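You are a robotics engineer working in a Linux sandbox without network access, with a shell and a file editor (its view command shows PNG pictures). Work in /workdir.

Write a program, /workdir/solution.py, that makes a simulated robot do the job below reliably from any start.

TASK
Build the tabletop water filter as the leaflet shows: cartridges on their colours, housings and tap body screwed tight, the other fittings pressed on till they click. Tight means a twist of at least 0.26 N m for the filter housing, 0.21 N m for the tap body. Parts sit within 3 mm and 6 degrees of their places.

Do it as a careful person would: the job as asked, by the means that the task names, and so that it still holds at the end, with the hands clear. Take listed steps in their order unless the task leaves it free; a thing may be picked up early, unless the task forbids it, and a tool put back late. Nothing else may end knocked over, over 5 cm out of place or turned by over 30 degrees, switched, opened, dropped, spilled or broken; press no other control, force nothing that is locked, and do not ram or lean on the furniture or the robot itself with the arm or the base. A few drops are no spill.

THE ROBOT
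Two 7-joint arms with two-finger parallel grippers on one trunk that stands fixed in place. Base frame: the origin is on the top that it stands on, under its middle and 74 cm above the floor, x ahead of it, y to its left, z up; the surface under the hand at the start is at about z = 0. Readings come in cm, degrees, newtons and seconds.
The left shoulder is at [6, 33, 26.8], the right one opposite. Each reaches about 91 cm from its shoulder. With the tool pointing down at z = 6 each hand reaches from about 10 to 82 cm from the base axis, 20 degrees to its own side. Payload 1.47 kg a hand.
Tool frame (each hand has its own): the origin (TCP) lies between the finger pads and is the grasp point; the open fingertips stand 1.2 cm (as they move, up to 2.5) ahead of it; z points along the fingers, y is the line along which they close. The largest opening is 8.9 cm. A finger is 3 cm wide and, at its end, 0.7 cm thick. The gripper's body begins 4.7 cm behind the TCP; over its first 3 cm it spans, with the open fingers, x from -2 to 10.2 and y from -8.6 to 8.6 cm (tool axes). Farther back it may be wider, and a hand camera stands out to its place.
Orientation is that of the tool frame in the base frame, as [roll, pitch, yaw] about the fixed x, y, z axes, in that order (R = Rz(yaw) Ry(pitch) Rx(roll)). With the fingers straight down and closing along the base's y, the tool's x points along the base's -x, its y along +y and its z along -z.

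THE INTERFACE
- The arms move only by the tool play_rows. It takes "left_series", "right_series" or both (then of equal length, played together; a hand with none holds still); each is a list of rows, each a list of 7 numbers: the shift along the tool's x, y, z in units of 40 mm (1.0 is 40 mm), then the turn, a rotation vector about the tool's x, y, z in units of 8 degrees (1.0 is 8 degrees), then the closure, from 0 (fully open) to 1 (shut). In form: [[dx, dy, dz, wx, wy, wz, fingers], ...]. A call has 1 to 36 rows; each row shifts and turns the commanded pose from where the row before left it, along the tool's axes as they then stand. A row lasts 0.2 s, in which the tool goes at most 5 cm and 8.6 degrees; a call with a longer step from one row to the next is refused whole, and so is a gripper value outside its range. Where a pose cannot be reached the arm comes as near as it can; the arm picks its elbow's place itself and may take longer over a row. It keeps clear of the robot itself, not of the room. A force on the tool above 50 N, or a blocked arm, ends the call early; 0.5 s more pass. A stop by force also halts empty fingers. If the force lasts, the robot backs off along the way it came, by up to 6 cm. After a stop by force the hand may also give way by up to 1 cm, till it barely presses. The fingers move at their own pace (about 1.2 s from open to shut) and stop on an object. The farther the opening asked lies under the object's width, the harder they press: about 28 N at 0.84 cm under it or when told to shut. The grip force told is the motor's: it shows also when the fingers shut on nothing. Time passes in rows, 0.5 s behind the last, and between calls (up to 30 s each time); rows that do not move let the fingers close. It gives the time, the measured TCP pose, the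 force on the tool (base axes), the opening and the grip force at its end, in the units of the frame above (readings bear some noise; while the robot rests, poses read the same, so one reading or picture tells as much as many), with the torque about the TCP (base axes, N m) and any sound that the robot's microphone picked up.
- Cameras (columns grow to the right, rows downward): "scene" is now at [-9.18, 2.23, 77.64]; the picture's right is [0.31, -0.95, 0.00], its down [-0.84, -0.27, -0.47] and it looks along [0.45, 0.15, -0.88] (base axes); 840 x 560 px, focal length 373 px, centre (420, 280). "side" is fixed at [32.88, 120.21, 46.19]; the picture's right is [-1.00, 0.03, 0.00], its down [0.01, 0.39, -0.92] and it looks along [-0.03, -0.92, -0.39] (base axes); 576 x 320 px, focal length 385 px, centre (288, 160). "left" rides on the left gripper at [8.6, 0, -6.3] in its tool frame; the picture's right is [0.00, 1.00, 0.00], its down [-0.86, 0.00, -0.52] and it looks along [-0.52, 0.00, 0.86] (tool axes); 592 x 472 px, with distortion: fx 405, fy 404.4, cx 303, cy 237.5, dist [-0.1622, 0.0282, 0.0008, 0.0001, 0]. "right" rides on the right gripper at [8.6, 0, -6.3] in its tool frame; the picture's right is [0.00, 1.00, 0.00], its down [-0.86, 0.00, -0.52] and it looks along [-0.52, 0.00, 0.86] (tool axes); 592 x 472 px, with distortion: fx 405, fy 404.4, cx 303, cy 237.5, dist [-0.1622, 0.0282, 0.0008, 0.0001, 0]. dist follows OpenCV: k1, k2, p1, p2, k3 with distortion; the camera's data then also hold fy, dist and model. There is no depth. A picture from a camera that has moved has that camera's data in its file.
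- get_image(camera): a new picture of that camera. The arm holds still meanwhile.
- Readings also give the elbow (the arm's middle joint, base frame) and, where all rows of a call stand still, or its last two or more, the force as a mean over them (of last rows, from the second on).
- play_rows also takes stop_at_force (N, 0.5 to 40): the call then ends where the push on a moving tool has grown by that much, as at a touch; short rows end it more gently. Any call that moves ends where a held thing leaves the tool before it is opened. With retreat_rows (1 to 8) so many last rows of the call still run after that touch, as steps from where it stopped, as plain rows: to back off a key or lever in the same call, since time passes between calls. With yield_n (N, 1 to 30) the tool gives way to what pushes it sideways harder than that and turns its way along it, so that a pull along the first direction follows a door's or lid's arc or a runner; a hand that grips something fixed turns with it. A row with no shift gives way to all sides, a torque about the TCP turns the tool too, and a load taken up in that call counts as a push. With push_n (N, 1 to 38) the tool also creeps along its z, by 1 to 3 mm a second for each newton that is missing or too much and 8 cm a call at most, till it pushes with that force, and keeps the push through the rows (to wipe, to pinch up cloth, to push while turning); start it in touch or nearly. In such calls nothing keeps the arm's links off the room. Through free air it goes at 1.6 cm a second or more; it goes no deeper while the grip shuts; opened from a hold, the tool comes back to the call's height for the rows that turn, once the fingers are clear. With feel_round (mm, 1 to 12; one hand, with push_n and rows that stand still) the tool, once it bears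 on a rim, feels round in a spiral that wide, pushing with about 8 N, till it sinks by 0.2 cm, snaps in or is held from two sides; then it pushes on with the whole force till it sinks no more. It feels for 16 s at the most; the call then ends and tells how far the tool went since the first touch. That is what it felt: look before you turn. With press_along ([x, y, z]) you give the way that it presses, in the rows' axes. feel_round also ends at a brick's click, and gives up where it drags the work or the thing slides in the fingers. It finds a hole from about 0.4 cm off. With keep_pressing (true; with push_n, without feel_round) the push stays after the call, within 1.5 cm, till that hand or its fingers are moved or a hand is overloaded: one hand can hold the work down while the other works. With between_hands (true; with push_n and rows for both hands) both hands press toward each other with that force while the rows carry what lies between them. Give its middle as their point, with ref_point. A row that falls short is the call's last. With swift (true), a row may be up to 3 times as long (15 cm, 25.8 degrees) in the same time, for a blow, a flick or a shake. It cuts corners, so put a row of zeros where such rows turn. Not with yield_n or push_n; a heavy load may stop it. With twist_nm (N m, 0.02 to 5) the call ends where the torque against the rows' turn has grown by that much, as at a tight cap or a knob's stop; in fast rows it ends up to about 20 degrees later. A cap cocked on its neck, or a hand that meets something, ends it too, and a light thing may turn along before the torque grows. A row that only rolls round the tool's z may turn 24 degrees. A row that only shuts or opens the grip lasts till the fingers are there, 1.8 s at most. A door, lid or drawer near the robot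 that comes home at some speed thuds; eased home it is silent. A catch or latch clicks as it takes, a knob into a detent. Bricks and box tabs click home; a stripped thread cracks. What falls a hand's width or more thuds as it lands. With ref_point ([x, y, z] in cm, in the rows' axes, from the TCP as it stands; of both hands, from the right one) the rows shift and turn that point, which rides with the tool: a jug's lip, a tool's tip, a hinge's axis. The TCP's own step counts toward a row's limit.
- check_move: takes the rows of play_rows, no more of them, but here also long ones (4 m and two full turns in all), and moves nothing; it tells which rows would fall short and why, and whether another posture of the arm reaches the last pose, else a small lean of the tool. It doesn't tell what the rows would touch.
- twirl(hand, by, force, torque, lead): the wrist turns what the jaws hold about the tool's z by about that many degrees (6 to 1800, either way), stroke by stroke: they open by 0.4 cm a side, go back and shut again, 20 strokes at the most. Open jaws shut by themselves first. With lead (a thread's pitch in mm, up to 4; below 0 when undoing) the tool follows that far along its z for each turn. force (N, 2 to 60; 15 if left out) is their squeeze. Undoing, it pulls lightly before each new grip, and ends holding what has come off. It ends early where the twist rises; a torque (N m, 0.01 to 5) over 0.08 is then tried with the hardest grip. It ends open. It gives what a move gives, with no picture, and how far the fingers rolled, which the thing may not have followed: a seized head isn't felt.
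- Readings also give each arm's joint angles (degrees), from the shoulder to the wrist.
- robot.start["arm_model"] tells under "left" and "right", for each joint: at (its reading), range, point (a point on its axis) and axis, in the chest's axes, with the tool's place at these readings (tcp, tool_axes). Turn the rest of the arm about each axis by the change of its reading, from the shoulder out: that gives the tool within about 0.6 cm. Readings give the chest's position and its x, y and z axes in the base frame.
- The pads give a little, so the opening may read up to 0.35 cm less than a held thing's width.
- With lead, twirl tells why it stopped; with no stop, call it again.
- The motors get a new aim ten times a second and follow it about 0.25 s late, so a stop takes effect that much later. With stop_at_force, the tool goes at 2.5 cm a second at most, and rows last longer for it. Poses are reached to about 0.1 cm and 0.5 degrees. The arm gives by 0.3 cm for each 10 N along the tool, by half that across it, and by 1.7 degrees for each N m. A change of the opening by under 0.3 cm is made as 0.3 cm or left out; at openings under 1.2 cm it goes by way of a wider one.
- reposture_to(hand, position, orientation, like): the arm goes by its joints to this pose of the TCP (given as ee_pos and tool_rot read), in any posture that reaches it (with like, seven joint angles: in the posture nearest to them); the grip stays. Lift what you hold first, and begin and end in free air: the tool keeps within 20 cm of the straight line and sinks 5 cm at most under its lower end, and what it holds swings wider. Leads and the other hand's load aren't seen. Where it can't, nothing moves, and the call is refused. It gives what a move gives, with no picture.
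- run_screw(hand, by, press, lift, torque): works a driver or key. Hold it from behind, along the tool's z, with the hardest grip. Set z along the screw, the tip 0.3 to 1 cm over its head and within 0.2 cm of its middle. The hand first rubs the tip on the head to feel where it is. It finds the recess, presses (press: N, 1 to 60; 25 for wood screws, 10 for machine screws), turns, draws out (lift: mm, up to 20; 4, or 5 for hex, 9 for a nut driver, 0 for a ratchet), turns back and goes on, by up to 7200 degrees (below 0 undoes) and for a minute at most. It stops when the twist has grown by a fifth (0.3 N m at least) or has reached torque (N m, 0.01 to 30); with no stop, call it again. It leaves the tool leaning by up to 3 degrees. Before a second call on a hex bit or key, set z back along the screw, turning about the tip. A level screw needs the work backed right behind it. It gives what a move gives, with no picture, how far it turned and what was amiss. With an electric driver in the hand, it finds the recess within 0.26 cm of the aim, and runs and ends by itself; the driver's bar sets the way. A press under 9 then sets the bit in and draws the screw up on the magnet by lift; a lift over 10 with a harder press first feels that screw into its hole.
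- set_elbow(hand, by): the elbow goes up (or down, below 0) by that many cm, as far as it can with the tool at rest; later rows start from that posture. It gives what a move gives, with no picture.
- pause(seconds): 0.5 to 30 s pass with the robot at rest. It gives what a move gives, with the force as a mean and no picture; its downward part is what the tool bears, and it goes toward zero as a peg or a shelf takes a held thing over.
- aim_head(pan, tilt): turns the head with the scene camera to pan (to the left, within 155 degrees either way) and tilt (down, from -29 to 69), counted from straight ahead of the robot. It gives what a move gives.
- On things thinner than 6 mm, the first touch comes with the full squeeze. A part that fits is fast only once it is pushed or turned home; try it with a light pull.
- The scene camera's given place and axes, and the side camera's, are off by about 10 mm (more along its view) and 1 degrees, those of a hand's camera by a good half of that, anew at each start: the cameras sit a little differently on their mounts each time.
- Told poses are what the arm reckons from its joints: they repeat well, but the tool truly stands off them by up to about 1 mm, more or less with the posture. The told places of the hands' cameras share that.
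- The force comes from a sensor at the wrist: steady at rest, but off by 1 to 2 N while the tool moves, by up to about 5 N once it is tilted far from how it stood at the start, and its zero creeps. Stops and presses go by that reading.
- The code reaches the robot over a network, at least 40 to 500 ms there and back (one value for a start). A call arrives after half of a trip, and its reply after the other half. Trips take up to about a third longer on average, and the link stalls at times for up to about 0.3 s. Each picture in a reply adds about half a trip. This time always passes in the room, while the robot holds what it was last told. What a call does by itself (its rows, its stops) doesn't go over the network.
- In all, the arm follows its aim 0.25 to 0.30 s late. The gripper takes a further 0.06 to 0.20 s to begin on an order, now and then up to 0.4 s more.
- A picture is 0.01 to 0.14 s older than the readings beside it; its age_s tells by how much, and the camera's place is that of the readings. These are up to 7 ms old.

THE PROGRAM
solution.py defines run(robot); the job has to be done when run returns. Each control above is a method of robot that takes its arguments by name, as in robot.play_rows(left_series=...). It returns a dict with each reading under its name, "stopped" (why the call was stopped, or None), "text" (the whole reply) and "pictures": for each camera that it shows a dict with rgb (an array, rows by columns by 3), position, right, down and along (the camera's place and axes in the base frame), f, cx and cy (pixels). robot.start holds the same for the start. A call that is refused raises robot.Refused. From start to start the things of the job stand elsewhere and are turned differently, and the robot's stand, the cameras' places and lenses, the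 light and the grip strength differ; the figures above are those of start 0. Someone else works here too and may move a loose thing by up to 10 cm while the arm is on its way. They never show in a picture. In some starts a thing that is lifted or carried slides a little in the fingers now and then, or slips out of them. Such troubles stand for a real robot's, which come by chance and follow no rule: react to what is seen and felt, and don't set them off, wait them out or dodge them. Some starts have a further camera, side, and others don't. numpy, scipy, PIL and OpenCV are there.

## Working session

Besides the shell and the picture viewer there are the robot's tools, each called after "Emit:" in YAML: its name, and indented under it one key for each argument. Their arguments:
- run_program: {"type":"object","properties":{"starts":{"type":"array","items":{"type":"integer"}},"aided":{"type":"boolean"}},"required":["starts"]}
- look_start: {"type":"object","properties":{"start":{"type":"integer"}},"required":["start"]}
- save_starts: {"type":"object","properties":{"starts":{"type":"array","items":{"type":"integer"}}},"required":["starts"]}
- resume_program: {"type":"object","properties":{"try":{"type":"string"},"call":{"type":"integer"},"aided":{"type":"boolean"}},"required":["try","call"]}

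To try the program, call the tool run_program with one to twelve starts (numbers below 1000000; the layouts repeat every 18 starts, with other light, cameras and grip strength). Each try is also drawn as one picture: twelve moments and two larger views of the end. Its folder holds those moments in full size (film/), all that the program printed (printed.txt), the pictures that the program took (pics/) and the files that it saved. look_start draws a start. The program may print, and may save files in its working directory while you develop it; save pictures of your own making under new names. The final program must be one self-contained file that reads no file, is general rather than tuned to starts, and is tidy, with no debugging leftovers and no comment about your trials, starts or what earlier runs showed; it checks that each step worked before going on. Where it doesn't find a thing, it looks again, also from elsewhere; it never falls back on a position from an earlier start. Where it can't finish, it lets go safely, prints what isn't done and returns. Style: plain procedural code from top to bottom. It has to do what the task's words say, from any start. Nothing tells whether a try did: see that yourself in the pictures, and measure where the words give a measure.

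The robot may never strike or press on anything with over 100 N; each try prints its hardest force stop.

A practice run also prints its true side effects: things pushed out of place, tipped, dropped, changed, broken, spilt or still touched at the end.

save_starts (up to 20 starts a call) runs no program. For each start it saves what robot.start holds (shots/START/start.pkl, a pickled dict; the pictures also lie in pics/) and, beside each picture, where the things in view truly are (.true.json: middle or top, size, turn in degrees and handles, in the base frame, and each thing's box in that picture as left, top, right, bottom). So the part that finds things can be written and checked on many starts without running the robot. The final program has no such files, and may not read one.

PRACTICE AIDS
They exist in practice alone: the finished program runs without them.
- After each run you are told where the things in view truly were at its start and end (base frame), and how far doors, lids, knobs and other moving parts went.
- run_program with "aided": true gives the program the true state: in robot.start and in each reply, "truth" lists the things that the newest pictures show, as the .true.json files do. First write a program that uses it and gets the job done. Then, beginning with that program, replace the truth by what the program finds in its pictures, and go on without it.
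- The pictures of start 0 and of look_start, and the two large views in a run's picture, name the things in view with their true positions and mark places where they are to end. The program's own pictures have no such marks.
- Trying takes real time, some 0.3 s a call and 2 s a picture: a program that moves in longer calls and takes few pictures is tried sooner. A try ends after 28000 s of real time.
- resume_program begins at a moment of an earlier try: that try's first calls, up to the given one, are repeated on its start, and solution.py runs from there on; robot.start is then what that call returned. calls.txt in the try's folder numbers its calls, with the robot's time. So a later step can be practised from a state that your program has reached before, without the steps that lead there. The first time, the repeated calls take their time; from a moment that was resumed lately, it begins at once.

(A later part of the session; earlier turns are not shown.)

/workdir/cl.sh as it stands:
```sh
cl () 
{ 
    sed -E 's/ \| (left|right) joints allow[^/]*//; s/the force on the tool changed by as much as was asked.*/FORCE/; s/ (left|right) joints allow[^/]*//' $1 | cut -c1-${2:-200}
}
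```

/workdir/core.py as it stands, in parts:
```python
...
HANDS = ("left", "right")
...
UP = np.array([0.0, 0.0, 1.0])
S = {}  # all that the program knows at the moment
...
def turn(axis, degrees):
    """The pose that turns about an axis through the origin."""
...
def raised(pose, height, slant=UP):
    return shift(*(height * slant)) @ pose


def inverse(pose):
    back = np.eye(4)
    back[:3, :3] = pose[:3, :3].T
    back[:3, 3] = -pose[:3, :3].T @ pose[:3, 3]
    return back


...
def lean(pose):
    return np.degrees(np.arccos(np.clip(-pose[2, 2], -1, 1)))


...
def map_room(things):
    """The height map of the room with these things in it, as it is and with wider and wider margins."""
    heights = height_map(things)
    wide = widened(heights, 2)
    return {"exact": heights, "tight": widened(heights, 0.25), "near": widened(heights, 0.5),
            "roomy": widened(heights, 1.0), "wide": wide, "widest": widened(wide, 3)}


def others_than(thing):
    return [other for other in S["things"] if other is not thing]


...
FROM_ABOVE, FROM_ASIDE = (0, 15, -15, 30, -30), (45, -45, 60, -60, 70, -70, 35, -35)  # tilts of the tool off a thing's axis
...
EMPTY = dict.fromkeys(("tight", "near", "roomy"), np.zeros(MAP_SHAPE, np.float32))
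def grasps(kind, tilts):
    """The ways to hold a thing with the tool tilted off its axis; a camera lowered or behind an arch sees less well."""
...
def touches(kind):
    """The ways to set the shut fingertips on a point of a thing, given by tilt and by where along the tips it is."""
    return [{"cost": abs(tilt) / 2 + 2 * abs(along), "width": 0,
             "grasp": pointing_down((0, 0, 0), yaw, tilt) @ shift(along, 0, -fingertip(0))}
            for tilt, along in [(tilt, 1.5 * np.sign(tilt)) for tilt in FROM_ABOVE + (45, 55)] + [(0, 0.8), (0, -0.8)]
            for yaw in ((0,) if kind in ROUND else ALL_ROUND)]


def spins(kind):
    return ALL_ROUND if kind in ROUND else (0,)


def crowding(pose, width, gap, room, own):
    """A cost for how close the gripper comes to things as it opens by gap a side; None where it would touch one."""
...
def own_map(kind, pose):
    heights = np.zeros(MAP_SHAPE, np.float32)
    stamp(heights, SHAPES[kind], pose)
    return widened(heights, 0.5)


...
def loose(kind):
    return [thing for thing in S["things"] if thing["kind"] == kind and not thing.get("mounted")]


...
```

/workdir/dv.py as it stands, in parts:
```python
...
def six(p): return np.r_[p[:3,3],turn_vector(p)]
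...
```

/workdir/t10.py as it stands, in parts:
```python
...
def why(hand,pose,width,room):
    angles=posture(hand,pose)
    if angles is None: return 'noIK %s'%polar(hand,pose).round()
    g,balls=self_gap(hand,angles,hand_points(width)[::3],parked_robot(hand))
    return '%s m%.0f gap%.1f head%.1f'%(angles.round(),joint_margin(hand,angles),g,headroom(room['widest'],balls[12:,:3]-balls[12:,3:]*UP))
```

Emit:
run_program:
  starts: [113,115,108,109,110,111,112,117,120,122,124,26]
  aided: false

```text
start 113: the program ran to its end; ended at 1671 s after 820 calls; force stops 0; side effects: none; picture: runs/019_start113/film.png
truly, at the start (base frame, cm): filter base middle [27.2, -5.2, 3.1], turned -88.0 degrees; sealing ring middle [21.0, 38.3, 1.4], turned -91.0 degrees; yellow cartridge middle [58.3, 7.5, 4.6], turned 18.0 degrees; sealing ring middle [20.8, 29.7, 1.4], turned -91.0 degrees; black cartridge middle [54.2, 22.7, 4.6], turned -16.0 degrees; sealing ring middle [20.7, 21.1, 1.4], turned -91.0 degrees; green cartridge middle [28.6, 30.3, 5.1], turned -173.0 degrees; tap washer middle [22.1, -46.2, 1.5], turned -94.0 degrees; drip well middle [30.4, -46.8, 1.4], turned -94.0 degrees; drip grid middle [31.0, -37.5, 1.8], turned -94.0 degrees; filter housing middle [9.6, 47.2, 2.8], turned 133.0 degrees; filter housing middle [38.0, 29.4, 5.6], turned -91.0 degrees; filter housing middle [37.9, 20.8, 5.6], turned -91.0 degrees; red elbow middle [22.5, -58.7, 0.8], turned -128.0 degrees; orange elbow middle [7.4, -46.1, 0.8], turned -122.0 degrees; pressure gauge middle [7.0, -17.0, 1.7], turned -118.0 degrees
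truly, at the end (base frame, cm): filter base middle [27.2, -5.2, 3.1], turned -88.0 degrees; sealing ring middle [30.2, 6.9, 3.9], turned -64.0 degrees; yellow cartridge middle [30.3, 6.9, 8.3], turned 1.0 degrees; sealing ring middle [30.8, -10.1, 3.9], turned -95.0 degrees; black cartridge middle [30.5, -1.6, 8.3], turned -60.0 degrees; sealing ring middle [30.5, -1.6, 3.9], turned -137.0 degrees; green cartridge middle [30.8, -10.1, 8.3], turned 132.0 degrees; tap washer middle [23.3, -10.8, 4.0], turned 73.0 degrees; drip well middle [23.7, -17.5, 4.6], turned -88.0 degrees; drip grid middle [23.6, -17.5, 5.4], turned -88.0 degrees; filter housing middle [30.8, -10.1, 9.2], turned 50.0 degrees; filter housing middle [30.5, -1.6, 9.2], turned -151.0 degrees; filter housing middle [30.3, 6.9, 9.2], turned -112.0 degrees; red elbow middle [22.2, 8.6, 5.4], turned -88.0 degrees; orange elbow middle [22.4, 4.1, 5.4], turned -88.0 degrees; pressure gauge middle [23.0, -0.8, 5.4], turned -56.0 degrees
1671 2982 103

start 115: the program ran to its end; ended at 2301 s after 1009 calls; force stops 0; side effects: none; picture: runs/019_start115/film.png
truly, at the start (base frame, cm): filter base middle [30.4, 9.7, 3.1], turned -93.0 degrees; sealing ring middle [26.4, 53.6, 1.4], turned -90.0 degrees; yellow cartridge middle [45.6, 52.9, 5.1], turned -93.0 degrees; sealing ring middle [26.4, 45.0, 1.4], turned -90.0 degrees; black cartridge middle [53.5, 29.3, 4.6], turned -144.0 degrees; sealing ring middle [26.4, 36.4, 1.4], turned -90.0 degrees; green cartridge middle [32.9, 48.2, 5.1], turned -13.0 degrees; tap washer middle [26.4, -32.8, 1.5], turned -92.0 degrees; drip well middle [34.7, -33.0, 1.4], turned -92.0 degrees; drip grid middle [34.9, -23.7, 1.8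], turned -92.0 degrees; filter housing middle [40.0, 63.8, 2.8], turned -46.0 degrees; filter housing middle [43.6, 45.0, 5.6], turned -90.0 degrees; filter housing middle [43.6, 36.4, 5.6], turned -90.0 degrees; red elbow middle [11.5, 1.9, 0.8], turned -34.0 degrees; orange elbow middle [24.3, -13.5, 1.4], turned 145.0 degrees; pressure gauge middle [47.0, 4.3, 1.7], turned -151.0 degrees
truly, at the end (base frame, cm): filter base middle [30.4, 9.7, 3.1], turned -93.0 degrees; sealing ring middle [34.4, 21.5, 3.9], turned -130.0 degrees; yellow cartridge middle [34.5, 21.5, 8.3], turned -147.0 degrees; sealing ring middle [34.0, 13.0, 3.9], turned 63.0 degrees; black cartridge middle [34.1, 13.0, 8.3], turned -112.0 degrees; sealing ring middle [33.6, 4.6, 3.9], turned -4.0 degrees; green cartridge middle [33.7, 4.5, 8.3], turned -81.0 degrees; tap washer middle [28.9, 4.1, 4.0], turned 85.0 degrees; drip well middle [26.0, -2.4, 4.6], turned -93.0 degrees; drip grid middle [26.1, -2.5, 5.4], turned -93.0 degrees; filter housing middle [33.7, 4.5, 9.2], turned 68.0 degrees; filter housing middle [34.0, 13.0, 9.2], turned -146.0 degrees; filter housing middle [34.4, 21.5, 9.2], turned -157.0 degrees; red elbow middle [26.5, 23.8, 5.4], turned -92.0 degrees; orange elbow middle [24.9, 19.3, 5.3], turned -92.0 degrees; pressure gauge middle [28.6, 13.2, 5.3], turned -4.0 degrees
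ERR tap washer Trouble('no fingertip gets at the tap washer')
ERR orange elbow Trouble('no orange elbow was found')
ERR gauge TimeoutError('cap')
2301 3784 279

start 108: the program ran to its end; ended at 1293 s after 647 calls; force stops 0; side effects: none; picture: runs/019_start108/film.png
truly, at the start (base frame, cm): filter base middle [37.6, 21.1, 3.1], turned -96.0 degrees; sealing ring middle [26.4, 63.6, 1.4], turned -90.0 degrees; yellow cartridge middle [52.2, 36.6, 4.6], turned 145.0 degrees; sealing ring middle [26.4, 55.0, 1.4], turned -90.0 degrees; black cartridge middle [35.5, 73.7, 4.6], turned 71.0 degrees; sealing ring middle [26.4, 46.4, 1.4], turned -90.0 degrees; green cartridge middle [35.0, 55.0, 5.1], turned -90.0 degrees; tap washer middle [26.9, -20.7, 1.5], turned -88.0 degrees; drip well middle [35.2, -20.4, 1.4], turned -88.0 degrees; drip grid middle [34.9, -11.1, 1.8], turned -88.0 degrees; filter housing middle [56.1, 61.1, 2.8], turned -133.0 degrees; filter housing middle [43.6, 55.0, 5.6], turned -90.0 degrees; filter housing middle [41.2, 49.9, 3.3], turned 56.0 degrees; red elbow middle [20.3, 31.5, 0.8], turned -48.0 degrees; orange elbow middle [24.0, -3.2, 1.4], turned 9.0 degrees; pressure gauge middle [12.0, -4.8, 1.7], turned 151.0 degrees
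truly, at the end (base frame, cm): filter base middle [37.6, 21.1, 3.1], turned -96.0 degrees; sealing ring middle [42.3, 32.5, 3.9], turned -144.0 degrees; yellow cartridge middle [42.4, 32.7, 8.3], turned 143.0 degrees; sealing ring middle [41.4, 24.2, 3.9], turned -172.0 degrees; black cartridge middle [41.5, 24.2, 8.3], turned 4.0 degrees; sealing ring middle [40.5, 15.7, 3.9], turned -76.0 degrees; green cartridge middle [40.5, 15.7, 8.3], turned -146.0 degrees; tap washer middle [33.0, 16.1, 4.0], turned -22.0 degrees; drip well middle [32.5, 9.4, 4.6], turned -97.0 degrees; drip grid middle [32.6, 9.4, 5.4], turned -97.0 degrees; filter housing middle [41.4, 24.2, 9.2], turned -110.0 degrees; filter housing middle [42.3, 32.6, 9.2], turned -123.0 degrees; filter housing middle [40.5, 15.7, 9.2], turned -15.0 degrees; red elbow middle [34.6, 35.5, 5.4], turned -98.0 degrees; orange elbow middle [34.1, 31.0, 5.4], turned -95.0 degrees; pressure gauge middle [34.1, 26.0, 5.4], turned 49.0 degrees
1292 2368 71

start 109: the program ran to its end; ended at 1017 s after 537 calls; force stops 0; side effects: none; picture: runs/019_start109/film.png
truly, at the start (base frame, cm): filter base middle [29.3, -8.2, 3.1], turned 106.0 degrees; sealing ring middle [26.4, 33.6, 1.4], turned -90.0 degrees; yellow cartridge middle [13.1, 6.8, 4.6], turned -21.0 degrees; sealing ring middle [26.4, 25.0, 1.4], turned -90.0 degrees; black cartridge middle [50.9, 4.5, 4.6], turned 15.0 degrees; sealing ring middle [26.4, 16.4, 1.4], turned -90.0 degrees; green cartridge middle [37.3, 20.2, 5.1], turned -3.0 degrees; tap washer middle [26.7, -51.1, 1.5], turned -90.0 degrees; drip well middle [11.7, -52.8, 0.9], turned 134.0 degrees; drip grid middle [35.0, -41.9, 1.8], turned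 -90.0 degrees; filter housing middle [49.9, 40.0, 2.8], turned 125.0 degrees; filter housing middle [43.6, 25.0, 5.6], turned -90.0 degrees; filter housing middle [43.6, 16.4, 5.6], turned -90.0 degrees; red elbow middle [12.5, -20.3, 0.8], turned -57.0 degrees; orange elbow middle [45.3, -23.6, 0.8], turned 160.0 degrees; pressure gauge middle [38.0, -32.9, 2.2], turned -18.0 degrees
truly, at the end (base frame, cm): filter base middle [29.3, -8.2, 3.1], turned 106.0 degrees; sealing ring middle [29.3, -20.7, 3.9], turned -56.0 degrees; yellow cartridge middle [29.3, -20.7, 8.3], turned -73.0 degrees; sealing ring middle [24.5, -4.3, 3.9], turned -99.0 degrees; black cartridge middle [27.0, -12.5, 8.3], turned 18.0 degrees; sealing ring middle [26.9, -12.6, 3.9], turned -112.0 degrees; green cartridge middle [24.6, -4.3, 8.3], turned 46.0 degrees; tap washer middle [31.7, -1.8, 4.0], turned -5.0 degrees; drip well middle [29.7, 4.6, 4.6], turned -74.0 degrees; drip grid middle [29.6, 4.6, 5.4], turned 106.0 degrees; filter housing middle [24.6, -4.3, 9.2], turned 22.0 degrees; filter housing middle [29.3, -20.7, 9.2], turned -123.0 degrees; filter housing middle [26.9, -12.5, 9.2], turned -139.0 degrees; red elbow middle [37.5, -20.4, 5.4], turned 106.0 degrees; orange elbow middle [36.3, -16.1, 5.4], turned 106.0 degrees; pressure gauge middle [34.4, -11.4, 5.4], turned -2.0 degrees
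1017 1860 55

start 110: the program ran to its end; ended at 1333 s after 585 calls; force stops 0; side effects: none; picture: runs/019_start110/film.png
truly, at the start (base frame, cm): filter base middle [32.4, 3.3, 3.1], turned -90.0 degrees; sealing ring middle [27.8, 43.6, 1.4], turned -90.0 degrees; yellow cartridge middle [46.8, 44.3, 5.1], turned 176.0 degrees; sealing ring middle [27.8, 35.0, 1.4], turned -90.0 degrees; black cartridge middle [29.1, 52.8, 4.6], turned 61.0 degrees; sealing ring middle [27.7, 26.4, 1.4], turned -90.0 degrees; green cartridge middle [38.0, 38.1, 5.1], turned -24.0 degrees; tap washer middle [27.6, -45.1, 1.5], turned -88.0 degrees; drip well middle [35.9, -44.8, 1.4], turned -88.0 degrees; drip grid middle [35.5, -35.5, 1.8], turned -88.0 degrees; filter housing middle [54.4, 21.2, 2.8], turned -2.0 degrees; filter housing middle [45.0, 34.9, 5.6], turned -90.0 degrees; filter housing middle [44.9, 26.3, 5.6], turned -90.0 degrees; red elbow middle [16.2, -5.6, 0.8], turned 69.0 degrees; orange elbow middle [31.9, -22.4, 1.2], turned 98.0 degrees; pressure gauge middle [47.4, -16.7, 1.7], turned 164.0 degrees
truly, at the end (base frame, cm): filter base middle [32.4, 3.3, 3.1], turned -90.0 degrees; sealing ring middle [35.8, -1.8, 3.9], turned -60.0 degrees; yellow cartridge middle [35.9, 15.2, 8.3], turned 130.0 degrees; sealing ring middle [35.8, 15.3, 3.9], turned 156.0 degrees; black cartridge middle [35.9, 6.7, 8.3], turned -21.0 degrees; sealing ring middle [35.9, 6.8, 3.9], turned -39.0 degrees; green cartridge middle [35.9, -1.8, 8.3], turned -80.0 degrees; tap washer middle [28.4, -2.2, 4.0], turned 92.0 degrees; drip well middle [28.5, -8.9, 4.6], turned -90.0 degrees; drip grid middle [28.4, -8.9, 5.4], turned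 -90.0 degrees; filter housing middle [35.9, -1.7, 9.2], turned 31.0 degrees; filter housing middle [35.9, 6.8, 9.2], turned -144.0 degrees; filter housing middle [35.9, 15.3, 9.2], turned -98.0 degrees; red elbow middle [27.9, 17.3, 5.4], turned -90.0 degrees; orange elbow middle [27.9, 12.8, 5.4], turned -90.0 degrees; pressure gauge middle [28.4, 7.8, 5.4], turned -44.0 degrees
1333 2369 62

start 111: the program ran to its end; ended at 1306 s after 629 calls; force stops 0; side effects: none; picture: runs/019_start111/film.png
truly, at the start (base frame, cm): filter base middle [32.9, -20.3, 3.1], turned -92.0 degrees; sealing ring middle [25.5, 22.5, 1.4], turned -90.0 degrees; yellow cartridge middle [28.0, 36.7, 4.6], turned -66.0 degrees; sealing ring middle [25.5, 13.9, 1.4], turned -90.0 degrees; black cartridge middle [6.2, -13.3, 4.6], turned -144.0 degrees; sealing ring middle [25.4, 5.3, 1.4], turned -90.0 degrees; green cartridge middle [32.8, 12.5, 5.1], turned -123.0 degrees; tap washer middle [28.0, -62.1, 1.5], turned -89.0 degrees; drip well middle [36.3, -62.0, 1.4], turned -89.0 degrees; drip grid middle [36.1, -52.7, 1.8], turned -89.0 degrees; filter housing middle [55.4, 6.4, 2.8], turned 27.0 degrees; filter housing middle [42.7, 13.9, 5.6], turned -90.0 degrees; filter housing middle [42.6, 5.3, 5.6], turned -90.0 degrees; red elbow middle [40.0, -42.4, 1.4], turned 109.0 degrees; orange elbow middle [44.6, -32.7, 0.8], turned -154.0 degrees; pressure gauge middle [16.8, -26.5, 1.7], turned -135.0 degrees
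truly, at the end (base frame, cm): filter base middle [32.8, -20.3, 3.1], turned -91.0 degrees; sealing ring middle [36.2, -25.4, 3.9], turned -138.0 degrees; yellow cartridge middle [36.7, -8.5, 8.3], turned -127.0 degrees; sealing ring middle [36.4, -16.9, 3.9], turned -136.0 degrees; black cartridge middle [36.4, -16.9, 8.3], turned -109.0 degrees; sealing ring middle [36.7, -8.4, 3.9], turned -114.0 degrees; green cartridge middle [36.3, -25.4, 8.3], turned -162.0 degrees; tap washer middle [28.7, -25.7, 4.0], turned 139.0 degrees; drip well middle [28.8, -32.5, 4.6], turned -92.0 degrees; drip grid middle [28.7, -32.4, 5.4], turned -92.0 degrees; filter housing middle [36.2, -25.4, 9.2], turned 63.0 degrees; filter housing middle [36.4, -16.9, 9.2], turned -119.0 degrees; filter housing middle [36.6, -8.4, 9.2], turned -111.0 degrees; red elbow middle [28.7, -6.2, 5.4], turned -91.0 degrees; orange elbow middle [28.6, -10.7, 5.4], turned -91.0 degrees; pressure gauge middle [29.0, -15.7, 5.4], turned -55.0 degrees
1306 2228 64

start 112: the program ran to its end; ended at 1160 s after 608 calls; force stops 0; side effects: none; picture: runs/019_start112/film.png
truly, at the start (base frame, cm): filter base middle [34.0, -8.5, 3.1], turned -90.0 degrees; sealing ring middle [25.8, 33.9, 1.4], turned -90.0 degrees; yellow cartridge middle [30.3, 43.9, 4.6], turned 7.0 degrees; sealing ring middle [25.8, 25.3, 1.4], turned -90.0 degrees; black cartridge middle [63.4, 24.0, 4.6], turned 16.0 degrees; sealing ring middle [25.8, 16.7, 1.4], turned -90.0 degrees; green cartridge middle [34.6, 29.1, 5.1], turned -86.0 degrees; tap washer middle [27.8, -52.7, 1.5], turned -90.0 degrees; drip well middle [36.1, -52.7, 1.4], turned -90.0 degrees; drip grid middle [36.1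, -43.4, 1.8], turned -90.0 degrees; filter housing middle [43.0, 33.9, 5.6], turned -90.0 degrees; filter housing middle [42.5, 25.1, 3.3], turned -34.0 degrees; filter housing middle [43.0, 16.7, 5.6], turned -90.0 degrees; red elbow middle [46.9, -15.0, 0.8], turned 72.0 degrees; orange elbow middle [20.6, -20.0, 0.8], turned -44.0 degrees; pressure gauge middle [13.3, -49.7, 1.7], turned 11.0 degrees
truly, at the end (base frame, cm): filter base middle [34.0, -8.4, 3.1], turned -90.0 degrees; sealing ring middle [37.4, 3.5, 3.9], turned 72.0 degrees; yellow cartridge middle [37.5, 3.5, 8.3], turned -55.0 degrees; sealing ring middle [37.4, -13.5, 3.9], turned -137.0 degrees; black cartridge middle [37.5, -5.0, 8.3], turned 35.0 degrees; sealing ring middle [37.5, -4.9, 3.9], turned -58.0 degrees; green cartridge middle [37.5, -13.5, 8.3], turned -137.0 degrees; tap washer middle [29.9, -13.9, 4.0], turned 102.0 degrees; drip well middle [30.1, -20.6, 4.6], turned 90.0 degrees; drip grid middle [30.0, -20.7, 5.4], turned -90.0 degrees; filter housing middle [37.5, 3.6, 9.2], turned -136.0 degrees; filter housing middle [37.5, -13.4, 9.2], turned 106.0 degrees; filter housing middle [37.5, -4.9, 9.2], turned -123.0 degrees; red elbow middle [29.5, 5.6, 5.4], turned -90.0 degrees; orange elbow middle [29.5, 1.1, 5.4], turned -90.0 degrees; pressure gauge middle [30.0, -3.9, 5.4], turned -107.0 degrees
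1160 2113 64

start 117: the program ran to its end; ended at 1701 s after 840 calls; force stops 0; side effects: none; picture: runs/019_start117/film.png
truly, at the start (base frame, cm): filter base middle [29.0, 6.5, 3.1], turned -90.0 degrees; sealing ring middle [21.4, 48.6, 1.4], turned -90.0 degrees; yellow cartridge middle [19.9, 60.2, 4.6], turned -104.0 degrees; sealing ring middle [21.4, 40.0, 1.4], turned -90.0 degrees; black cartridge middle [47.3, 18.5, 4.6], turned 150.0 degrees; sealing ring middle [21.4, 31.4, 1.4], turned -90.0 degrees; green cartridge middle [31.6, 37.5, 5.1], turned 27.0 degrees; tap washer middle [21.2, -35.8, 1.5], turned -90.0 degrees; drip well middle [29.5, -35.8, 1.4], turned -90.0 degrees; drip grid middle [29.5, -26.5, 1.8], turned -90.0 degrees; filter housing middle [32.7, 57.4, 2.8], turned -33.0 degrees; filter housing middle [38.6, 40.0, 5.6], turned -90.0 degrees; filter housing middle [38.6, 31.4, 5.6], turned -90.0 degrees; red elbow middle [14.6, -4.3, 0.8], turned -91.0 degrees; orange elbow middle [16.7, -10.5, 0.8], turned 23.0 degrees; pressure gauge middle [19.7, -18.0, 2.2], turned 173.0 degrees
truly, at the end (base frame, cm): filter base middle [28.9, 6.5, 3.1], turned -90.0 degrees; sealing ring middle [32.4, 18.5, 3.9], turned -86.0 degrees; yellow cartridge middle [32.4, 18.5, 8.3], turned 163.0 degrees; sealing ring middle [32.4, 9.9, 3.9], turned 46.0 degrees; black cartridge middle [32.5, 10.0, 8.3], turned 116.0 degrees; sealing ring middle [32.5, 1.5, 3.9], turned -109.0 degrees; green cartridge middle [32.4, 1.5, 8.3], turned -30.0 degrees; tap washer middle [25.0, 1.0, 4.0], turned -28.0 degrees; drip well middle [25.2, -5.7, 4.6], turned -90.0 degrees; drip grid middle [25.1, -5.7, 5.4], turned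 -90.0 degrees; filter housing middle [32.4, 1.5, 9.2], turned 36.0 degrees; filter housing middle [32.4, 10.0, 9.2], turned -145.0 degrees; filter housing middle [32.4, 18.5, 9.2], turned -91.0 degrees; red elbow middle [24.4, 20.5, 5.4], turned -90.0 degrees; orange elbow middle [24.4, 16.0, 5.4], turned -90.0 degrees; pressure gauge middle [24.9, 11.0, 5.4], turned -95.0 degrees
1701 3022 114

start 120: the program ran to its end; ended at 1153 s after 600 calls; force stops 0; side effects: none; picture: runs/019_start120/film.png
truly, at the start (base frame, cm): filter base middle [30.9, 26.3, 3.1], turned 20.0 degrees; sealing ring middle [26.8, 62.9, 1.4], turned -90.0 degrees; yellow cartridge middle [35.0, 71.5, 4.6], turned -62.0 degrees; sealing ring middle [26.8, 54.3, 1.4], turned -90.0 degrees; black cartridge middle [5.3, 58.6, 4.6], turned 31.0 degrees; sealing ring middle [26.7, 45.7, 1.4], turned -90.0 degrees; green cartridge middle [35.4, 58.6, 5.1], turned 127.0 degrees; tap washer middle [27.8, -22.7, 1.5], turned -88.0 degrees; drip well middle [17.2, -19.2, 0.9], turned -176.0 degrees; drip grid middle [35.7, -13.1, 1.8], turned -88.0 degrees; filter housing middle [22.9, 72.9, 2.8], turned 126.0 degrees; filter housing middle [44.0, 54.2, 5.6], turned -90.0 degrees; filter housing middle [43.9, 45.6, 5.6], turned -90.0 degrees; red elbow middle [29.1, 3.4, 0.8], turned -165.0 degrees; orange elbow middle [15.4, 5.5, 0.8], turned 177.0 degrees; pressure gauge middle [36.6, 4.3, 1.7], turned -95.0 degrees
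truly, at the end (base frame, cm): filter base middle [30.9, 26.3, 3.1], turned 20.0 degrees; sealing ring middle [18.5, 25.5, 3.9], turned 40.0 degrees; yellow cartridge middle [18.5, 25.5, 8.3], turned 79.0 degrees; sealing ring middle [26.4, 28.4, 3.9], turned -34.0 degrees; black cartridge middle [26.5, 28.4, 8.3], turned -67.0 degrees; sealing ring middle [34.4, 31.3, 3.9], turned -51.0 degrees; green cartridge middle [34.4, 31.3, 8.3], turned 86.0 degrees; tap washer middle [37.4, 24.5, 4.0], turned -50.0 degrees; drip well middle [43.7, 26.9, 4.6], turned 20.0 degrees; drip grid middle [43.7, 26.9, 5.4], turned 20.0 degrees; filter housing middle [34.4, 31.3, 9.2], turned -120.0 degrees; filter housing middle [18.4, 25.5, 9.2], turned -175.0 degrees; filter housing middle [26.4, 28.4, 9.2], turned -138.0 degrees; red elbow middle [19.3, 17.3, 5.4], turned 20.0 degrees; orange elbow middle [23.5, 18.8, 5.4], turned 20.0 degrees; pressure gauge middle [28.0, 21.0, 5.4], turned 145.0 degrees
1153 2101 64

start 122: the program ran to its end; ended at 1197 s after 611 calls; force stops 0; side effects: none; picture: runs/019_start122/film.png
truly, at the start (base frame, cm): filter base middle [28.2, -0.2, 3.1], turned 34.0 degrees; sealing ring middle [25.3, 39.4, 1.4], turned -92.0 degrees; yellow cartridge middle [42.9, 38.6, 5.1], turned 53.0 degrees; sealing ring middle [25.0, 30.8, 1.4], turned -92.0 degrees; black cartridge middle [50.7, 32.0, 4.6], turned -102.0 degrees; sealing ring middle [24.8, 22.2, 1.4], turned -92.0 degrees; green cartridge middle [32.1, 28.4, 5.1], turned -66.0 degrees; tap washer middle [27.9, -47.1, 1.5], turned -88.0 degrees; drip well middle [36.2, -46.8, 1.4], turned -88.0 degrees; drip grid middle [35.8, -37.5, 1.8], turned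 -88.0 degrees; filter housing middle [53.4, 8.8, 2.8], turned 151.0 degrees; filter housing middle [42.2, 30.4, 5.6], turned -92.0 degrees; filter housing middle [42.0, 21.8, 5.6], turned -92.0 degrees; red elbow middle [43.9, -23.9, 1.2], turned 108.0 degrees; orange elbow middle [20.6, -21.5, 0.8], turned -114.0 degrees; pressure gauge middle [29.3, -28.5, 2.2], turned 170.0 degrees
truly, at the end (base frame, cm): filter base middle [28.2, -0.2, 3.1], turned 34.0 degrees; sealing ring middle [16.2, -4.0, 3.9], turned 39.0 degrees; yellow cartridge middle [16.3, -4.0, 8.3], turned -23.0 degrees; sealing ring middle [23.3, 0.7, 3.9], turned 138.0 degrees; black cartridge middle [23.3, 0.8, 8.3], turned -167.0 degrees; sealing ring middle [30.3, 5.5, 3.9], turned -109.0 degrees; green cartridge middle [30.4, 5.5, 8.3], turned -100.0 degrees; tap washer middle [35.0, -0.4, 4.0], turned -62.0 degrees; drip well middle [40.4, 3.4, 4.6], turned 34.0 degrees; drip grid middle [40.4, 3.5, 5.4], turned 34.0 degrees; filter housing middle [30.4, 5.5, 9.2], turned -151.0 degrees; filter housing middle [16.3, -4.0, 9.2], turned -169.0 degrees; filter housing middle [23.3, 0.8, 9.2], turned -139.0 degrees; red elbow middle [19.1, -11.8, 5.4], turned 34.0 degrees; orange elbow middle [22.8, -9.2, 5.4], turned 34.0 degrees; pressure gauge middle [26.7, -6.0, 5.4], turned -178.0 degrees
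1197 2217 69

start 124: the program ran to its end; ended at 1849 s after 886 calls; force stops 0; side effects: none; picture: runs/019_start124/film.png
truly, at the start (base frame, cm): filter base middle [34.0, 1.5, 3.1], turned -90.0 degrees; sealing ring middle [26.4, 43.6, 1.4], turned -90.0 degrees; yellow cartridge middle [55.6, 9.0, 4.6], turned -148.0 degrees; sealing ring middle [26.4, 35.0, 1.4], turned -90.0 degrees; black cartridge middle [12.8, 11.5, 4.6], turned -24.0 degrees; sealing ring middle [26.4, 26.4, 1.4], turned -90.0 degrees; green cartridge middle [36.9, 36.8, 5.1], turned -32.0 degrees; tap washer middle [27.1, -40.5, 1.5], turned -90.0 degrees; drip well middle [35.4, -40.5, 1.4], turned -90.0 degrees; drip grid middle [35.4, -31.2, 1.8], turned -90.0 degrees; filter housing middle [53.5, 50.3, 2.8], turned 140.0 degrees; filter housing middle [43.6, 35.0, 5.6], turned -90.0 degrees; filter housing middle [43.6, 26.4, 5.6], turned -90.0 degrees; red elbow middle [19.8, -47.8, 0.8], turned 122.0 degrees; orange elbow middle [30.1, -21.7, 1.3], turned -49.0 degrees; pressure gauge middle [17.7, -11.8, 1.7], turned 44.0 degrees
truly, at the end (base frame, cm): filter base middle [34.0, 1.5, 3.1], turned -90.0 degrees; sealing ring middle [37.4, 13.5, 3.9], turned 137.0 degrees; yellow cartridge middle [37.5, 13.5, 8.3], turned -103.0 degrees; sealing ring middle [37.5, -3.5, 3.9], turned 24.0 degrees; black cartridge middle [37.4, 5.0, 8.3], turned -58.0 degrees; sealing ring middle [37.4, 5.0, 3.9], turned -101.0 degrees; green cartridge middle [37.5, -3.5, 8.3], turned -92.0 degrees; tap washer middle [33.1, -5.1, 4.0], turned 162.0 degrees; drip well middle [30.1, -10.6, 4.6], turned -90.0 degrees; drip grid middle [30.2, -10.6, 5.4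], turned -90.0 degrees; filter housing middle [37.5, -3.5, 9.2], turned -50.0 degrees; filter housing middle [37.5, 5.0, 9.2], turned -143.0 degrees; filter housing middle [37.4, 13.5, 9.2], turned -84.0 degrees; red elbow middle [29.4, 15.5, 5.4], turned -90.0 degrees; orange elbow middle [29.5, 11.0, 5.4], turned -90.0 degrees; pressure gauge middle [30.0, 6.0, 5.4], turned 88.0 degrees
ERR tap washer Trouble('no fingertip gets at the tap washer')
ERR tap body Trouble('no tap body was found')
ERR spout Trouble('no spout was found')
1849 2977 179

start 26: the program ran to its end; ended at 334 s after 152 calls; force stops 0; side effects: none; picture: runs/019_start26/film.png
truly, at the start (base frame, cm): filter base middle [32.7, -8.6, 3.1], turned -89.0 degrees; sealing ring middle [27.0, 32.7, 1.4], turned -90.0 degrees; yellow cartridge middle [55.1, 8.7, 4.6], turned 131.0 degrees; sealing ring middle [27.0, 24.1, 1.4], turned -90.0 degrees; black cartridge middle [29.0, 42.0, 4.6], turned 63.0 degrees; sealing ring middle [27.0, 15.5, 1.4], turned -90.0 degrees; green cartridge middle [38.0, 22.2, 5.1], turned 88.0 degrees; tap washer middle [26.5, -50.3, 1.5], turned -94.0 degrees; drip well middle [34.8, -50.9, 1.4], turned -94.0 degrees; drip grid middle [35.5, -41.6, 1.8], turned -94.0 degrees; filter housing middle [35.8, 29.0, 3.3], turned -123.0 degrees; filter housing middle [44.2, 24.0, 5.6], turned -90.0 degrees; filter housing middle [44.2, 15.4, 5.6], turned -90.0 degrees; red elbow middle [29.1, -62.0, 0.8], turned -80.0 degrees; orange elbow middle [21.6, -34.8, 0.8], turned -111.0 degrees; pressure gauge middle [16.8, -18.2, 1.7], turned -167.0 degrees
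truly, at the end (base frame, cm): filter base middle [32.7, -8.6, 3.1], turned -89.0 degrees; sealing ring middle [27.0, 32.7, 1.4], turned -90.0 degrees; yellow cartridge middle [55.1, 8.7, 4.6], turned 131.0 degrees; sealing ring middle [27.0, 24.1, 1.4], turned -90.0 degrees; black cartridge middle [29.0, 42.0, 4.6], turned 63.0 degrees; sealing ring middle [31.4, 16.0, 2.6], turned -55.0 degrees; green cartridge middle [33.9, 18.0, 2.3], turned 128.0 degrees; tap washer middle [25.0, -52.0, 1.4], turned -92.0 degrees; drip well middle [34.8, -51.0, 1.4], turned -94.0 degrees; drip grid middle [39.7, -37.5, 1.8], turned -94.0 degrees; filter housing middle [34.7, 30.2, 3.3], turned -122.0 degrees; filter housing middle [44.2, 24.0, 5.6], turned -90.0 degrees; filter housing middle [44.2, 15.4, 5.6], turned -90.0 degrees; red elbow middle [28.9, -62.8, 0.8], turned -95.0 degrees; orange elbow middle [21.7, -35.0, 0.8], turned -112.0 degrees; pressure gauge middle [13.1, -14.7, 1.7], turned -166.0 degrees
334 487 33
```

```bash
cd /workdir; for s in 108 109 110 111 112 117 120 122 124 113 115; do echo "== $s"; grep -E '^[0-9]+ [0-9]+ (TROUBLE|LOST|MOVED|ERROR|no way|fell short|DROPPED|NO PLAN|dragged)' runs/019_start$s/notes.txt | sed -E 's/(left|right) joints allow.*//' | cut -c1-110; done
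```

```text
== 108
200 428 LOST the housing is not where it was 
340 726 LOST it has slipped out of the fingers 
528 1084 LOST it has slipped out of the fingers 
537 1102 MOVED the red elbow lies differently
563 1152 MOVED the red elbow lies differently
== 109
192 387 LOST it has slipped out of the fingers 
== 110
== 111
349 733 LOST it has slipped out of the fingers 
361 762 LOST the tap body is not where it was 
== 112
206 420 LOST the housing is not where it was 
== 117
234 523 fell short left 0 left hand out of reach, approached as far as the arm can: row 2 (row 2: the arm woul
236 527 fell short left 1 left hand out of reach, approached as far as the arm can: row 7 (row 7: the arm woul
246 551 fell short left 2 left hand out of reach, approached as far as the arm can: row 2 (row 2: the arm woul
248 555 fell short left 3 left hand out of reach, approached as far as the arm can: row 7 (row 7: the arm woul
249 557 TROUBLE there is no free way for the left hand 
262 582 LOST it has slipped out of the fingers 
274 606 LOST it has slipped out of the fingers heard: thud / stopped (right hand): the held thing left the too
330 708 TROUBLE the tap washer does not sit right 
333 713 LOST the tap washer is not where it was 
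341 730 TROUBLE the fingers did not get the tap washer 
354 756 LOST the tap washer is not where it was 
416 882 MOVED the tap washer lies differently
450 944 TROUBLE the drip well does not sit right 
579 1209 TROUBLE the spot for the tap body is not free 
== 120
149 286 LOST the housing is not where it was 
175 339 fell short right 0 right hand out of reach, approached as far as the arm can: row 8 (row 8: the arm wo
177 342 fell short right 1 right hand out of reach, approached as far as the arm can: row 2 (row 2: the arm wo
190 359 fell short right 2 
192 363 fell short right 3 right hand out of reach, approached as far as the arm can: row 3 (row 3: the arm wo
193 365 TROUBLE there is no free way for the right hand 
== 122
151 292 LOST the housing is not where it was 
541 1092 LOST it has slipped out of the fingers 
== 124
67 144 LOST it has slipped out of the fingers 
284 661 LOST it has slipped out of the fingers 
339 765 NO PLAN tap washer [33.1 -5.18 3.93 1.99 -5.12 -1.73]
339 765 ERROR tap washer Trouble('no fingertip gets at the tap washer')  
476 1009 LOST it has slipped out of the fingers 
486 1030 LOST it has slipped out of the fingers 
588 1222 ERROR tap body Trouble('no tap body was found')  
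646 1356 LOST it has slipped out of the fingers stopped (right hand): the held thing left the tool; the comman
710 1496 LOST the gauge is not where it was 
781 1625 LOST the spout is not on the tap 
885 1837 ERROR spout Trouble('no spout was found')  
== 113
230 471 LOST it has slipped out of the fingers 
273 573 LOST it has slipped out of the fingers 
281 591 LOST it has slipped out of the fingers 
335 702 LOST the mineral cartridge is not where it was 
345 723 DROPPED mineral cartridge [29.5 -17.7 20.6]
345 723 LOST test drop 
436 903 LOST the drip grid is not where it was 
580 1200 DROPPED flow knob [21.8 -5.43 16.9]
580 1200 LOST test drop 
684 1402 DROPPED red elbow [23.2 9.13 18.2]
684 1402 LOST test drop 
690 1424 MOVED the red elbow lies differently
692 1428 MOVED the red elbow lies differently
696 1438 LOST the red elbow is not where it was 
704 1460 no way right 0 
705 1463 no way right 1 
710 1474 no way right 2 
710 1474 TROUBLE there is no free way for the right hand 
== 115
3 6 no way left 0 
94 198 TROUBLE the ring has slid in the fingers 
134 277 DROPPED black cartridge [32.4 11.5 22.2]
134 277 LOST test drop 
280 642 LOST it has slipped out of the fingers 
332 744 NO PLAN tap washer [29.0 4.07 3.75 0 0 -0.70]
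332 744 ERROR tap washer Trouble('no fingertip gets at the tap washer')  
369 821 fell short right 0 
460 1000 DROPPED tap body [25.5 2.34 15.6]
460 1000 LOST test drop 
495 1125 no way right 0 
655 1468 DROPPED orange elbow [26.6 19.2 18.1]
655 1468 LOST test drop 
659 1480 MOVED the orange elbow lies differently
671 1509 LOST the orange elbow is not where it was 
749 1668 ERROR orange elbow Trouble('no orange elbow was found')  
767 1720 TROUBLE the fingers met something beside the red elbow 
779 1746 TROUBLE the fingers met something beside the red elbow 
839 1874 DROPPED gauge [26.9 13.8 13.8]
839 1874 LOST test drop 
867 1948 NO PLAN gauge [29.4 11.3 3.84 -1.85 5.85 0.75]
874 1988 dragged gauge [-6.00 0 0] [0.20 0 0.20 0.01 0.04 0.01] None
875 1989 LOST the gauge has been dragged 
963 2198 TROUBLE the fingers did not get the gauge 
969 2216 TROUBLE the fingers did not get the gauge 
981 2242 TROUBLE the fingers did not get the gauge 
990 2260 TROUBLE the fingers did not get the gauge 
1002 2284 TROUBLE the fingers did not get the gauge 
1009 2301 ERROR gauge TimeoutError('cap') "solution.py", line 418, in command
```

```bash
cd /workdir; show(){ grep -E '^[0-9]' runs/019_start$1/notes.txt | awk -v a=$2 -v b=$3 '$1>=a && $1<=b' | sed -E 's/(left|right) joints allow[^]]*\]//' | cut -c1-${4:-170}; }; echo 124; show 124 275 345; echo 115; show 115 272 335; echo 117; show 117 320 450; declare -f show >> cl.sh; sed -i 's/runs\/019_start/runs\/${R:-019}_start/' cl.sh
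```

```text
124
280 647 see tap washer 0.38 [-0.05 -0.13 0 -0.02 -0.01 -5.72] 1
281 650 down tap washer 0.03 [0.04 -0.04 -0.02 0.04 -0.20 0.14] None
282 651 grip tap washer 3.67 27.8
284 661 LOST it has slipped out of the fingers  / stopped in row 8 (right hand): the held thing left the tool; the commanded pose is now the measured one
288 668 finds tap washer [[0.67 [33.0 -5.17 4.23] 1.00]]
312 720 finds tap washer [[0.34 [34.1 -42.6 1.35] 1.00]]
339 765 finds tap washer [[0.67 [33.1 -5.19 4.33] 1.00]]
339 765 NO PLAN tap washer [33.1 -5.18 3.93 1.99 -5.12 -1.73]
339 765 ERROR tap washer Trouble('no fingertip gets at the tap washer')  
339 765 PLAN drip well right True 15.0 15.0 6.60 0.80 [35.4 -40.5 0.50]
344 781 see drip well 0.58 [-0.07 -0.07 -0.01 0.19 -0.02 0.02] 1
345 784 down drip well -0.02 [0 0.01 0.02 -0.50 0.11 0.08] None
115
272 625 base base 0.62 62 [0 0.04 0 0 0 -0.16]
272 625 after housing 0.70 [0.05 0.07 0.18 0.43 -0.32 -0.17] true None
272 625 PLAN tap washer left True 15.0 15.1 3.80 0.80 [26.4 -32.8 1.20]
275 630 see tap washer 0.57 [-0.02 0.11 0.01 0.04 0 1.37] 1
276 634 down tap washer -0.02 [0 -0.04 0.02 0.07 0.14 0.15] None
277 636 grip tap washer 3.64 27.1
280 642 LOST it has slipped out of the fingers  / stopped in row 3 (left hand): the held thing left the tool; the commanded pose is now the measured one
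284 654 finds tap washer [[0.61 [28.9 4.03 4.37] 0.99]]
305 698 finds tap washer [[0.35 [38.6 -35.8 1.12] 1.00]]
332 744 finds tap washer [[0.54 [29.0 4.07 4.26] 1.00]]
332 744 NO PLAN tap washer [29.0 4.07 3.75 0 0 -0.70]
332 744 ERROR tap washer Trouble('no fingertip gets at the tap washer')  
332 744 PLAN drip well left True 15.0 15.0 6.60 0.80 [34.7 -33.0 0.50]
117
320 694 touch tap washer 1.16 [0.14 -0.14] [-0.50 -0.40 0.60 0.02 -0.03 0.01] 
321 695 push 2.50 [-0.50 0.40 3.10] [0.01 0 -0.01] 
323 697 felt tap washer 1.15 [0.10 -0.10] 
325 701 touch tap washer 0.37 [0.19 0.19] [-0.40 -0.60 0.30 0.05 -0.05 0.03] 
328 704 base base 0.72 164 [-0.02 -0.07 -0.03 -0.02 -0.01 0.03]
330 708 after tap washer 0.20 [0.02 0.01 1.03 -13.4 -1.10 -1.92] true None
330 708 TROUBLE the tap washer does not sit right 
331 709 PLAN tap washer left True 12.9 15.0 3.80 0.80 [25.0 1.08 4.76]
333 713 see tap washer 0.09 [0.47 -0.29 0.03 0.16 -1.62 6.76] 1
333 713 LOST the tap washer is not where it was 
337 721 finds tap washer [[0.54 [22.3 1.32 4.16] 0.99]]
337 721 PLAN tap washer left True 25.7 30.0 3.80 0.80 [22.2 1.36 4.03]
339 725 see tap washer 0.45 [0.04 -0.09 0.02 0.38 -1.26 -8.52] 1
340 728 down tap washer 0.01 [-0.05 0.02 -0.03 -0.18 0.05 0.18] None
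341 730 grip tap washer 0 22.7
341 730 TROUBLE the fingers did not get the tap washer 
343 732 PLAN tap washer right True 21.1 15.0 3.80 0.80 [22.3 1.27 4.03]
354 756 see tap washer 0.17 [0.09 0.48 -0.07 0.38 -1.27 -8.74] 1
354 756 LOST the tap washer is not where it was 
358 765 finds tap washer [[0.57 [23.1 2.79 4.39] 0.99]]
382 823 finds tap washer [[0.38 [19.7 29.0 0.88] 0.99]]
409 865 finds tap washer [[0.54 [23.1 2.74 4.20] 1.00]]
409 865 PLAN tap washer right True 15.0 15.0 3.80 0.80 [23.1 2.74 3.75]
416 882 see tap washer 0.49 [0.08 0.03 0.04 0.02 -0.12 -0.28] 1
416 882 MOVED the tap washer lies differently
416 882 PLAN tap washer right True 15.0 15.0 3.80 0.80 [23.2 2.76 3.79]
419 893 see tap washer 0.44 [-0.17 0.09 -0.01 0.05 0.16 0.16] 1
420 896 down tap washer 0.04 [0.06 0.03 -0.02 -0.06 0.18 0.21] None
421 898 grip tap washer 3.72 27.2
424 905 held tap washer 0.48 [0.02 0.01 -0.09 -0.02 -0.55 -0.21] | 0.47 [0.09 0 0.19 -0.05 -8.31 -0.60]
424 905 base base 0.84 152 [-0.03 0.08 0.08 0 0 0.04]
425 909 touch tap washer 0.06 [-0.02 -0.01] [0.20 -0.60 0.20 0.08 0.02 0.01] 
428 911 base base 0.83 157 [0.01 -0.01 -0.04 0 0 0.01]
432 917 after tap washer 0.55 [0.04 -0.02 0.31 -0.64 0.02 2.36] true None
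432 917 PLAN drip well right True 30.0 30.0 5.60 0.80 [29.6 -35.7 0.50]
436 923 see drip well 0.54 [0.04 -0.03 0.04 0.01 -0.12 0.31] 1
437 926 down drip well -0.05 [-0.04 0.06 0.04 -0.10 -0.07 -0.16] None
438 928 grip drip well 5.61 27.5
442 933 held drip well 0.40 [0.07 0.01 -0.03 0.03 -0.40 -0.06] | 0.42 [0.18 -0.06 -0.09 0.17 -7.06 1.13]
442 933 base base 0.79 131 [0.02 0.01 0.02 0 0 0.04]
443 937 touch drip well 0.05 [0.01 -0.02] [0.30 -0.30 0.50 -0.02 0.02 0.02] 
446 939 base base 0.85 112 [-0.03 0 -0.01 0 0 -0.07]
450 944 after drip well 0.47 [-0.14 -0.11 0.05 -5.49 3.85 -0.11] true None
450 944 TROUBLE the drip well does not sit right 
```

```bash
cd /workdir; . ./cl.sh; cat t24.py; python3 t24.py 19 124 282 284 | cut -c1-330; python3 t24.py 19 115 277 280 | cut -c1-330; show 117 300 320
```

```text
from dv import *
import sys
run,st,a,b=map(int,sys.argv[1:5]); L=lg.load(run,st)
for i in range(a,b+1):
    n,kw,r,cpu=L[i]
    if isinstance(r,str): print(i,n,'REFUSED',r[:200]); continue
    h=kw.get('hand') or kw.get('camera') or ('left' if 'left_series' in kw else 'right')
    if n=='get_image': print(i,n,h); continue
    rows=kw.get(h+'_series',[])
    print(i,n,h,'%.1f'%r['t'],len(rows),'rows',{k:v for k,v in kw.items() if not k.endswith('series') and k not in('hand','position','orientation','like')},r[h+'_ee_pos'],r[h+'_tool_rot'],'F',r[h+'_contact_force'],'op',r[h+'_opening'],r[h+'_gripper_force'],r.get('heard') or '',(r['stopped'] or '')[:70])
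    if len(sys.argv)>5: print(np.array(rows)[:8])
282 play_rows right 651.3 1 rows {} [26.9, -40.8, 4.09] [-179.9, -14.7, -157.5] F [-0.7, 0.2, 1.4] op 3.67 27.8  
283 play_rows right 658.9 34 rows {} [32.61, -8.93, 18.44] [-177.0, -11.4, 23.9] F [-0.8, 0.3, -0.4] op 3.67 27.7  
284 play_rows right 661.1 8 rows {} [29.94, -3.9, 10.4] [-180.0, -14.8, 50.2] F [-0.6, 1.0, -0.7] op 0.0 22.8  stopped in row 8 (right hand): the held thing left the tool; the comma
277 play_rows left 635.7 1 rows {} [26.33, -32.92, 4.13] [-179.9, -15.2, -99.5] F [0.6, -0.8, 2.3] op 3.64 27.1  
278 play_rows left 637.4 4 rows {} [26.4, -32.88, 15.69] [-179.9, -15.2, -99.5] F [0.0, -0.6, -0.3] op 3.64 26.8  
279 reposture_to left 641.3 0 rows {} [26.28, 4.5, 19.15] [180.0, -15.3, 47.4] F [-0.2, -0.8, -0.3] op 3.64 26.0  
280 play_rows left 642.5 3 rows {} [26.23, 4.28, 10.34] [179.9, -14.9, 48.1] F [-0.2, -0.7, 0.1] op 1.16 1.4  stopped in row 3 (left hand): the held thing left the tool; the comman
300 670 touch tap washer 1.21 [-0.03 0.01] [-0.10 -0.40 0 0.03 -0.03 0.02] 
301 671 push 2.50 [-0.10 -0.30 2.90] [0 -0.04 -0.01] 
303 674 felt tap washer 1.20 [-0.01 0.06] 
305 676 touch tap washer 1.21 [-0.11 0] [-0.20 -0.30 0.30 0.01 -0.03 0.01] 
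306 677 push 2.50 [-0.40 0.50 2.60] [0 -0.01 0] 
308 680 felt tap washer 1.21 [-0.10 0.03] 
310 682 touch tap washer 1.22 [0.14 0.08] [-0.40 -0.40 0.40 0.06 -0.05 0.02] 
311 683 push 2.50 [-0.30 -0.30 2.50] [-0.04 0.08 -0.02] 
313 686 felt tap washer 1.18 [0.09 -0.06] 
315 688 touch tap washer 1.19 [-0.12 0.25] [-0.40 -0.40 0.50 0.04 -0.05 0.02] 
316 689 push 2.50 [0.10 -1.80 2.80] [-0.02 0.03 0] 
318 692 felt tap washer 1.19 [-0.09 0.15] 
320 694 touch tap washer 1.16 [0.14 -0.14] [-0.50 -0.40 0.60 0.02 -0.03 0.01] 
```

```bash
cd /workdir; cat t45.py; cat > t77.py <<'EOF'
from t10 import *
import glob
def load(run,st,step):
    for f in sorted(glob.glob('runs/%03d_start%d/state*.pkl'%(run,st))):
        s=pickle.load(open(f,'rb'))
        if s['step']==step: S.clear(); S.update(s); S['deadline']=1e9; return
if __name__=='__main__':
  for st in (124,115):
    load(19,st,10); t=loose('tap washer')[0]; b=S['base']['pose']; print(six(inverse(b)@t['pose']))
    room=map_room(others_than(t)); own=own_map('tap washer',t['pose'])
    for name,holds,pose,ow in (('grasp',grasps('tap washer',FROM_ABOVE+(45,-45)),t['pose'],own),('touch',touches('tap washer'),raised(t['pose'],.6),EMPTY['near'])):
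      for hold in holds:
        ok=[s for s in spins('tap washer') if crowding(pose@turn(UP,s)@hold['grasp'],hold['width'],.3*(hold['width']>0),room,ow) is not None]
        if ok:
            at=pose@turn(UP,ok[len(ok)//2])@hold['grasp']
            print(name,round(lean(at)),round(at[2,0],1),hold.get('tips'),ok,[why(h,at,4,room) for h in HANDS])
EOF
python3 t77.py | cut -c1-250
```

```text
from dv import *
import glob
def at(run,st,n):
    L,V=state(run,st,0); F=sorted(glob.glob('runs/%03d_start%d/state*.pkl'%(run,st)))
    S.update(pickle.load(open([f for f in F if int(f[-8:-4])<=n][-1],'rb'))); core.note=lambda *a,**k:None
    S['reading']=[r for _,_,r,_ in L[:n+1] if not isinstance(r,str) and 'left_ee_pos' in r][-1]; S['fine']={}; S['room']=map_room(S['things']); return L,V
if __name__=='__main__':
    L,V=at(14,31,181); print(L[182][2]['text'][-600:]); print(joints('left'),joints('right'),S['park'],S['margin'])
    for n in (181,182):
        S['reading']=[r for _,_,r,_ in L[:n+1] if 'left_ee_pos' in r][-1]; S['margin']=0
        pose,balls=arm_balls('right',joints('right')); others=rest_of_robot('right'); P=tool_points('right'); skin=carry(pose,P)
        d=np.linalg.norm(skin[:,None]-others[:,:3],axis=2)-others[:,3]; i,j=np.unravel_index(d.argmin(),d.shape); print(n,pose[:3,3].round(1),'skin %.1f %s o%d'%(d.min(),P[i].round(1),j-len(MAST)),others[j].round(1))
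        d=np.linalg.norm(balls[9:,None,:3]-others[:,:3],axis=2)-balls[9:,3:]-others[:,3]; i,j=np.unravel_index(d.argmin(),d.shape); print('  ball %.1f b%d o%d'%(d.min(),i+9,j-len(MAST)),others[j].round(1),balls[i+9].round(1))
    choose_park(115)
    for m in MARGINS:
        w=free_way('right',park_pose('right'),(m,)); print(m,w and ([p[:3,3].round(1) for p in w[0]],len(w[1])))
[ 6.83 -0.98  3.98  5.54 -2.41 88.05]
touch 5 -0.1 None [210, 220] ['[ 56.  13.   0. 130.  -9.  36. -78.] m51 gap16.1 head3.0', 'noIK [ 46.  39.   7.  -2.  -5. 172.]']
touch 47 0.7 None [310] ['[ 15.  32.  53. 156.  36. -55. -38.] m25 gap7.1 head8.1', '[ 57.  16.  12. 131. -49.  68. 157.] m18 gap13.3 head8.1']
touch 56 0.8 None [30, 70, 90, 100, 110, 300, 310, 320, 340, 350] ['[ 84.  35. -34. 159. -14. -68.  13.] m22 gap7.2 head6.1', '[ 61.  27.  10. 119. -44.  83. 162.] m13 gap12.4 head6.1']
touch 5 -0.1 None [170, 180, 210, 220, 230] ['[ 57.  13.   0. 130.  -9.  36. -87.] m51 gap16.0 head3.0', '[  46.   -2.    1.  152.   -5.   26. -157.] m18 gap16.0 head3.0']
[ 5.75 -1.4   3.82  0.02  0.08 91.65]
```

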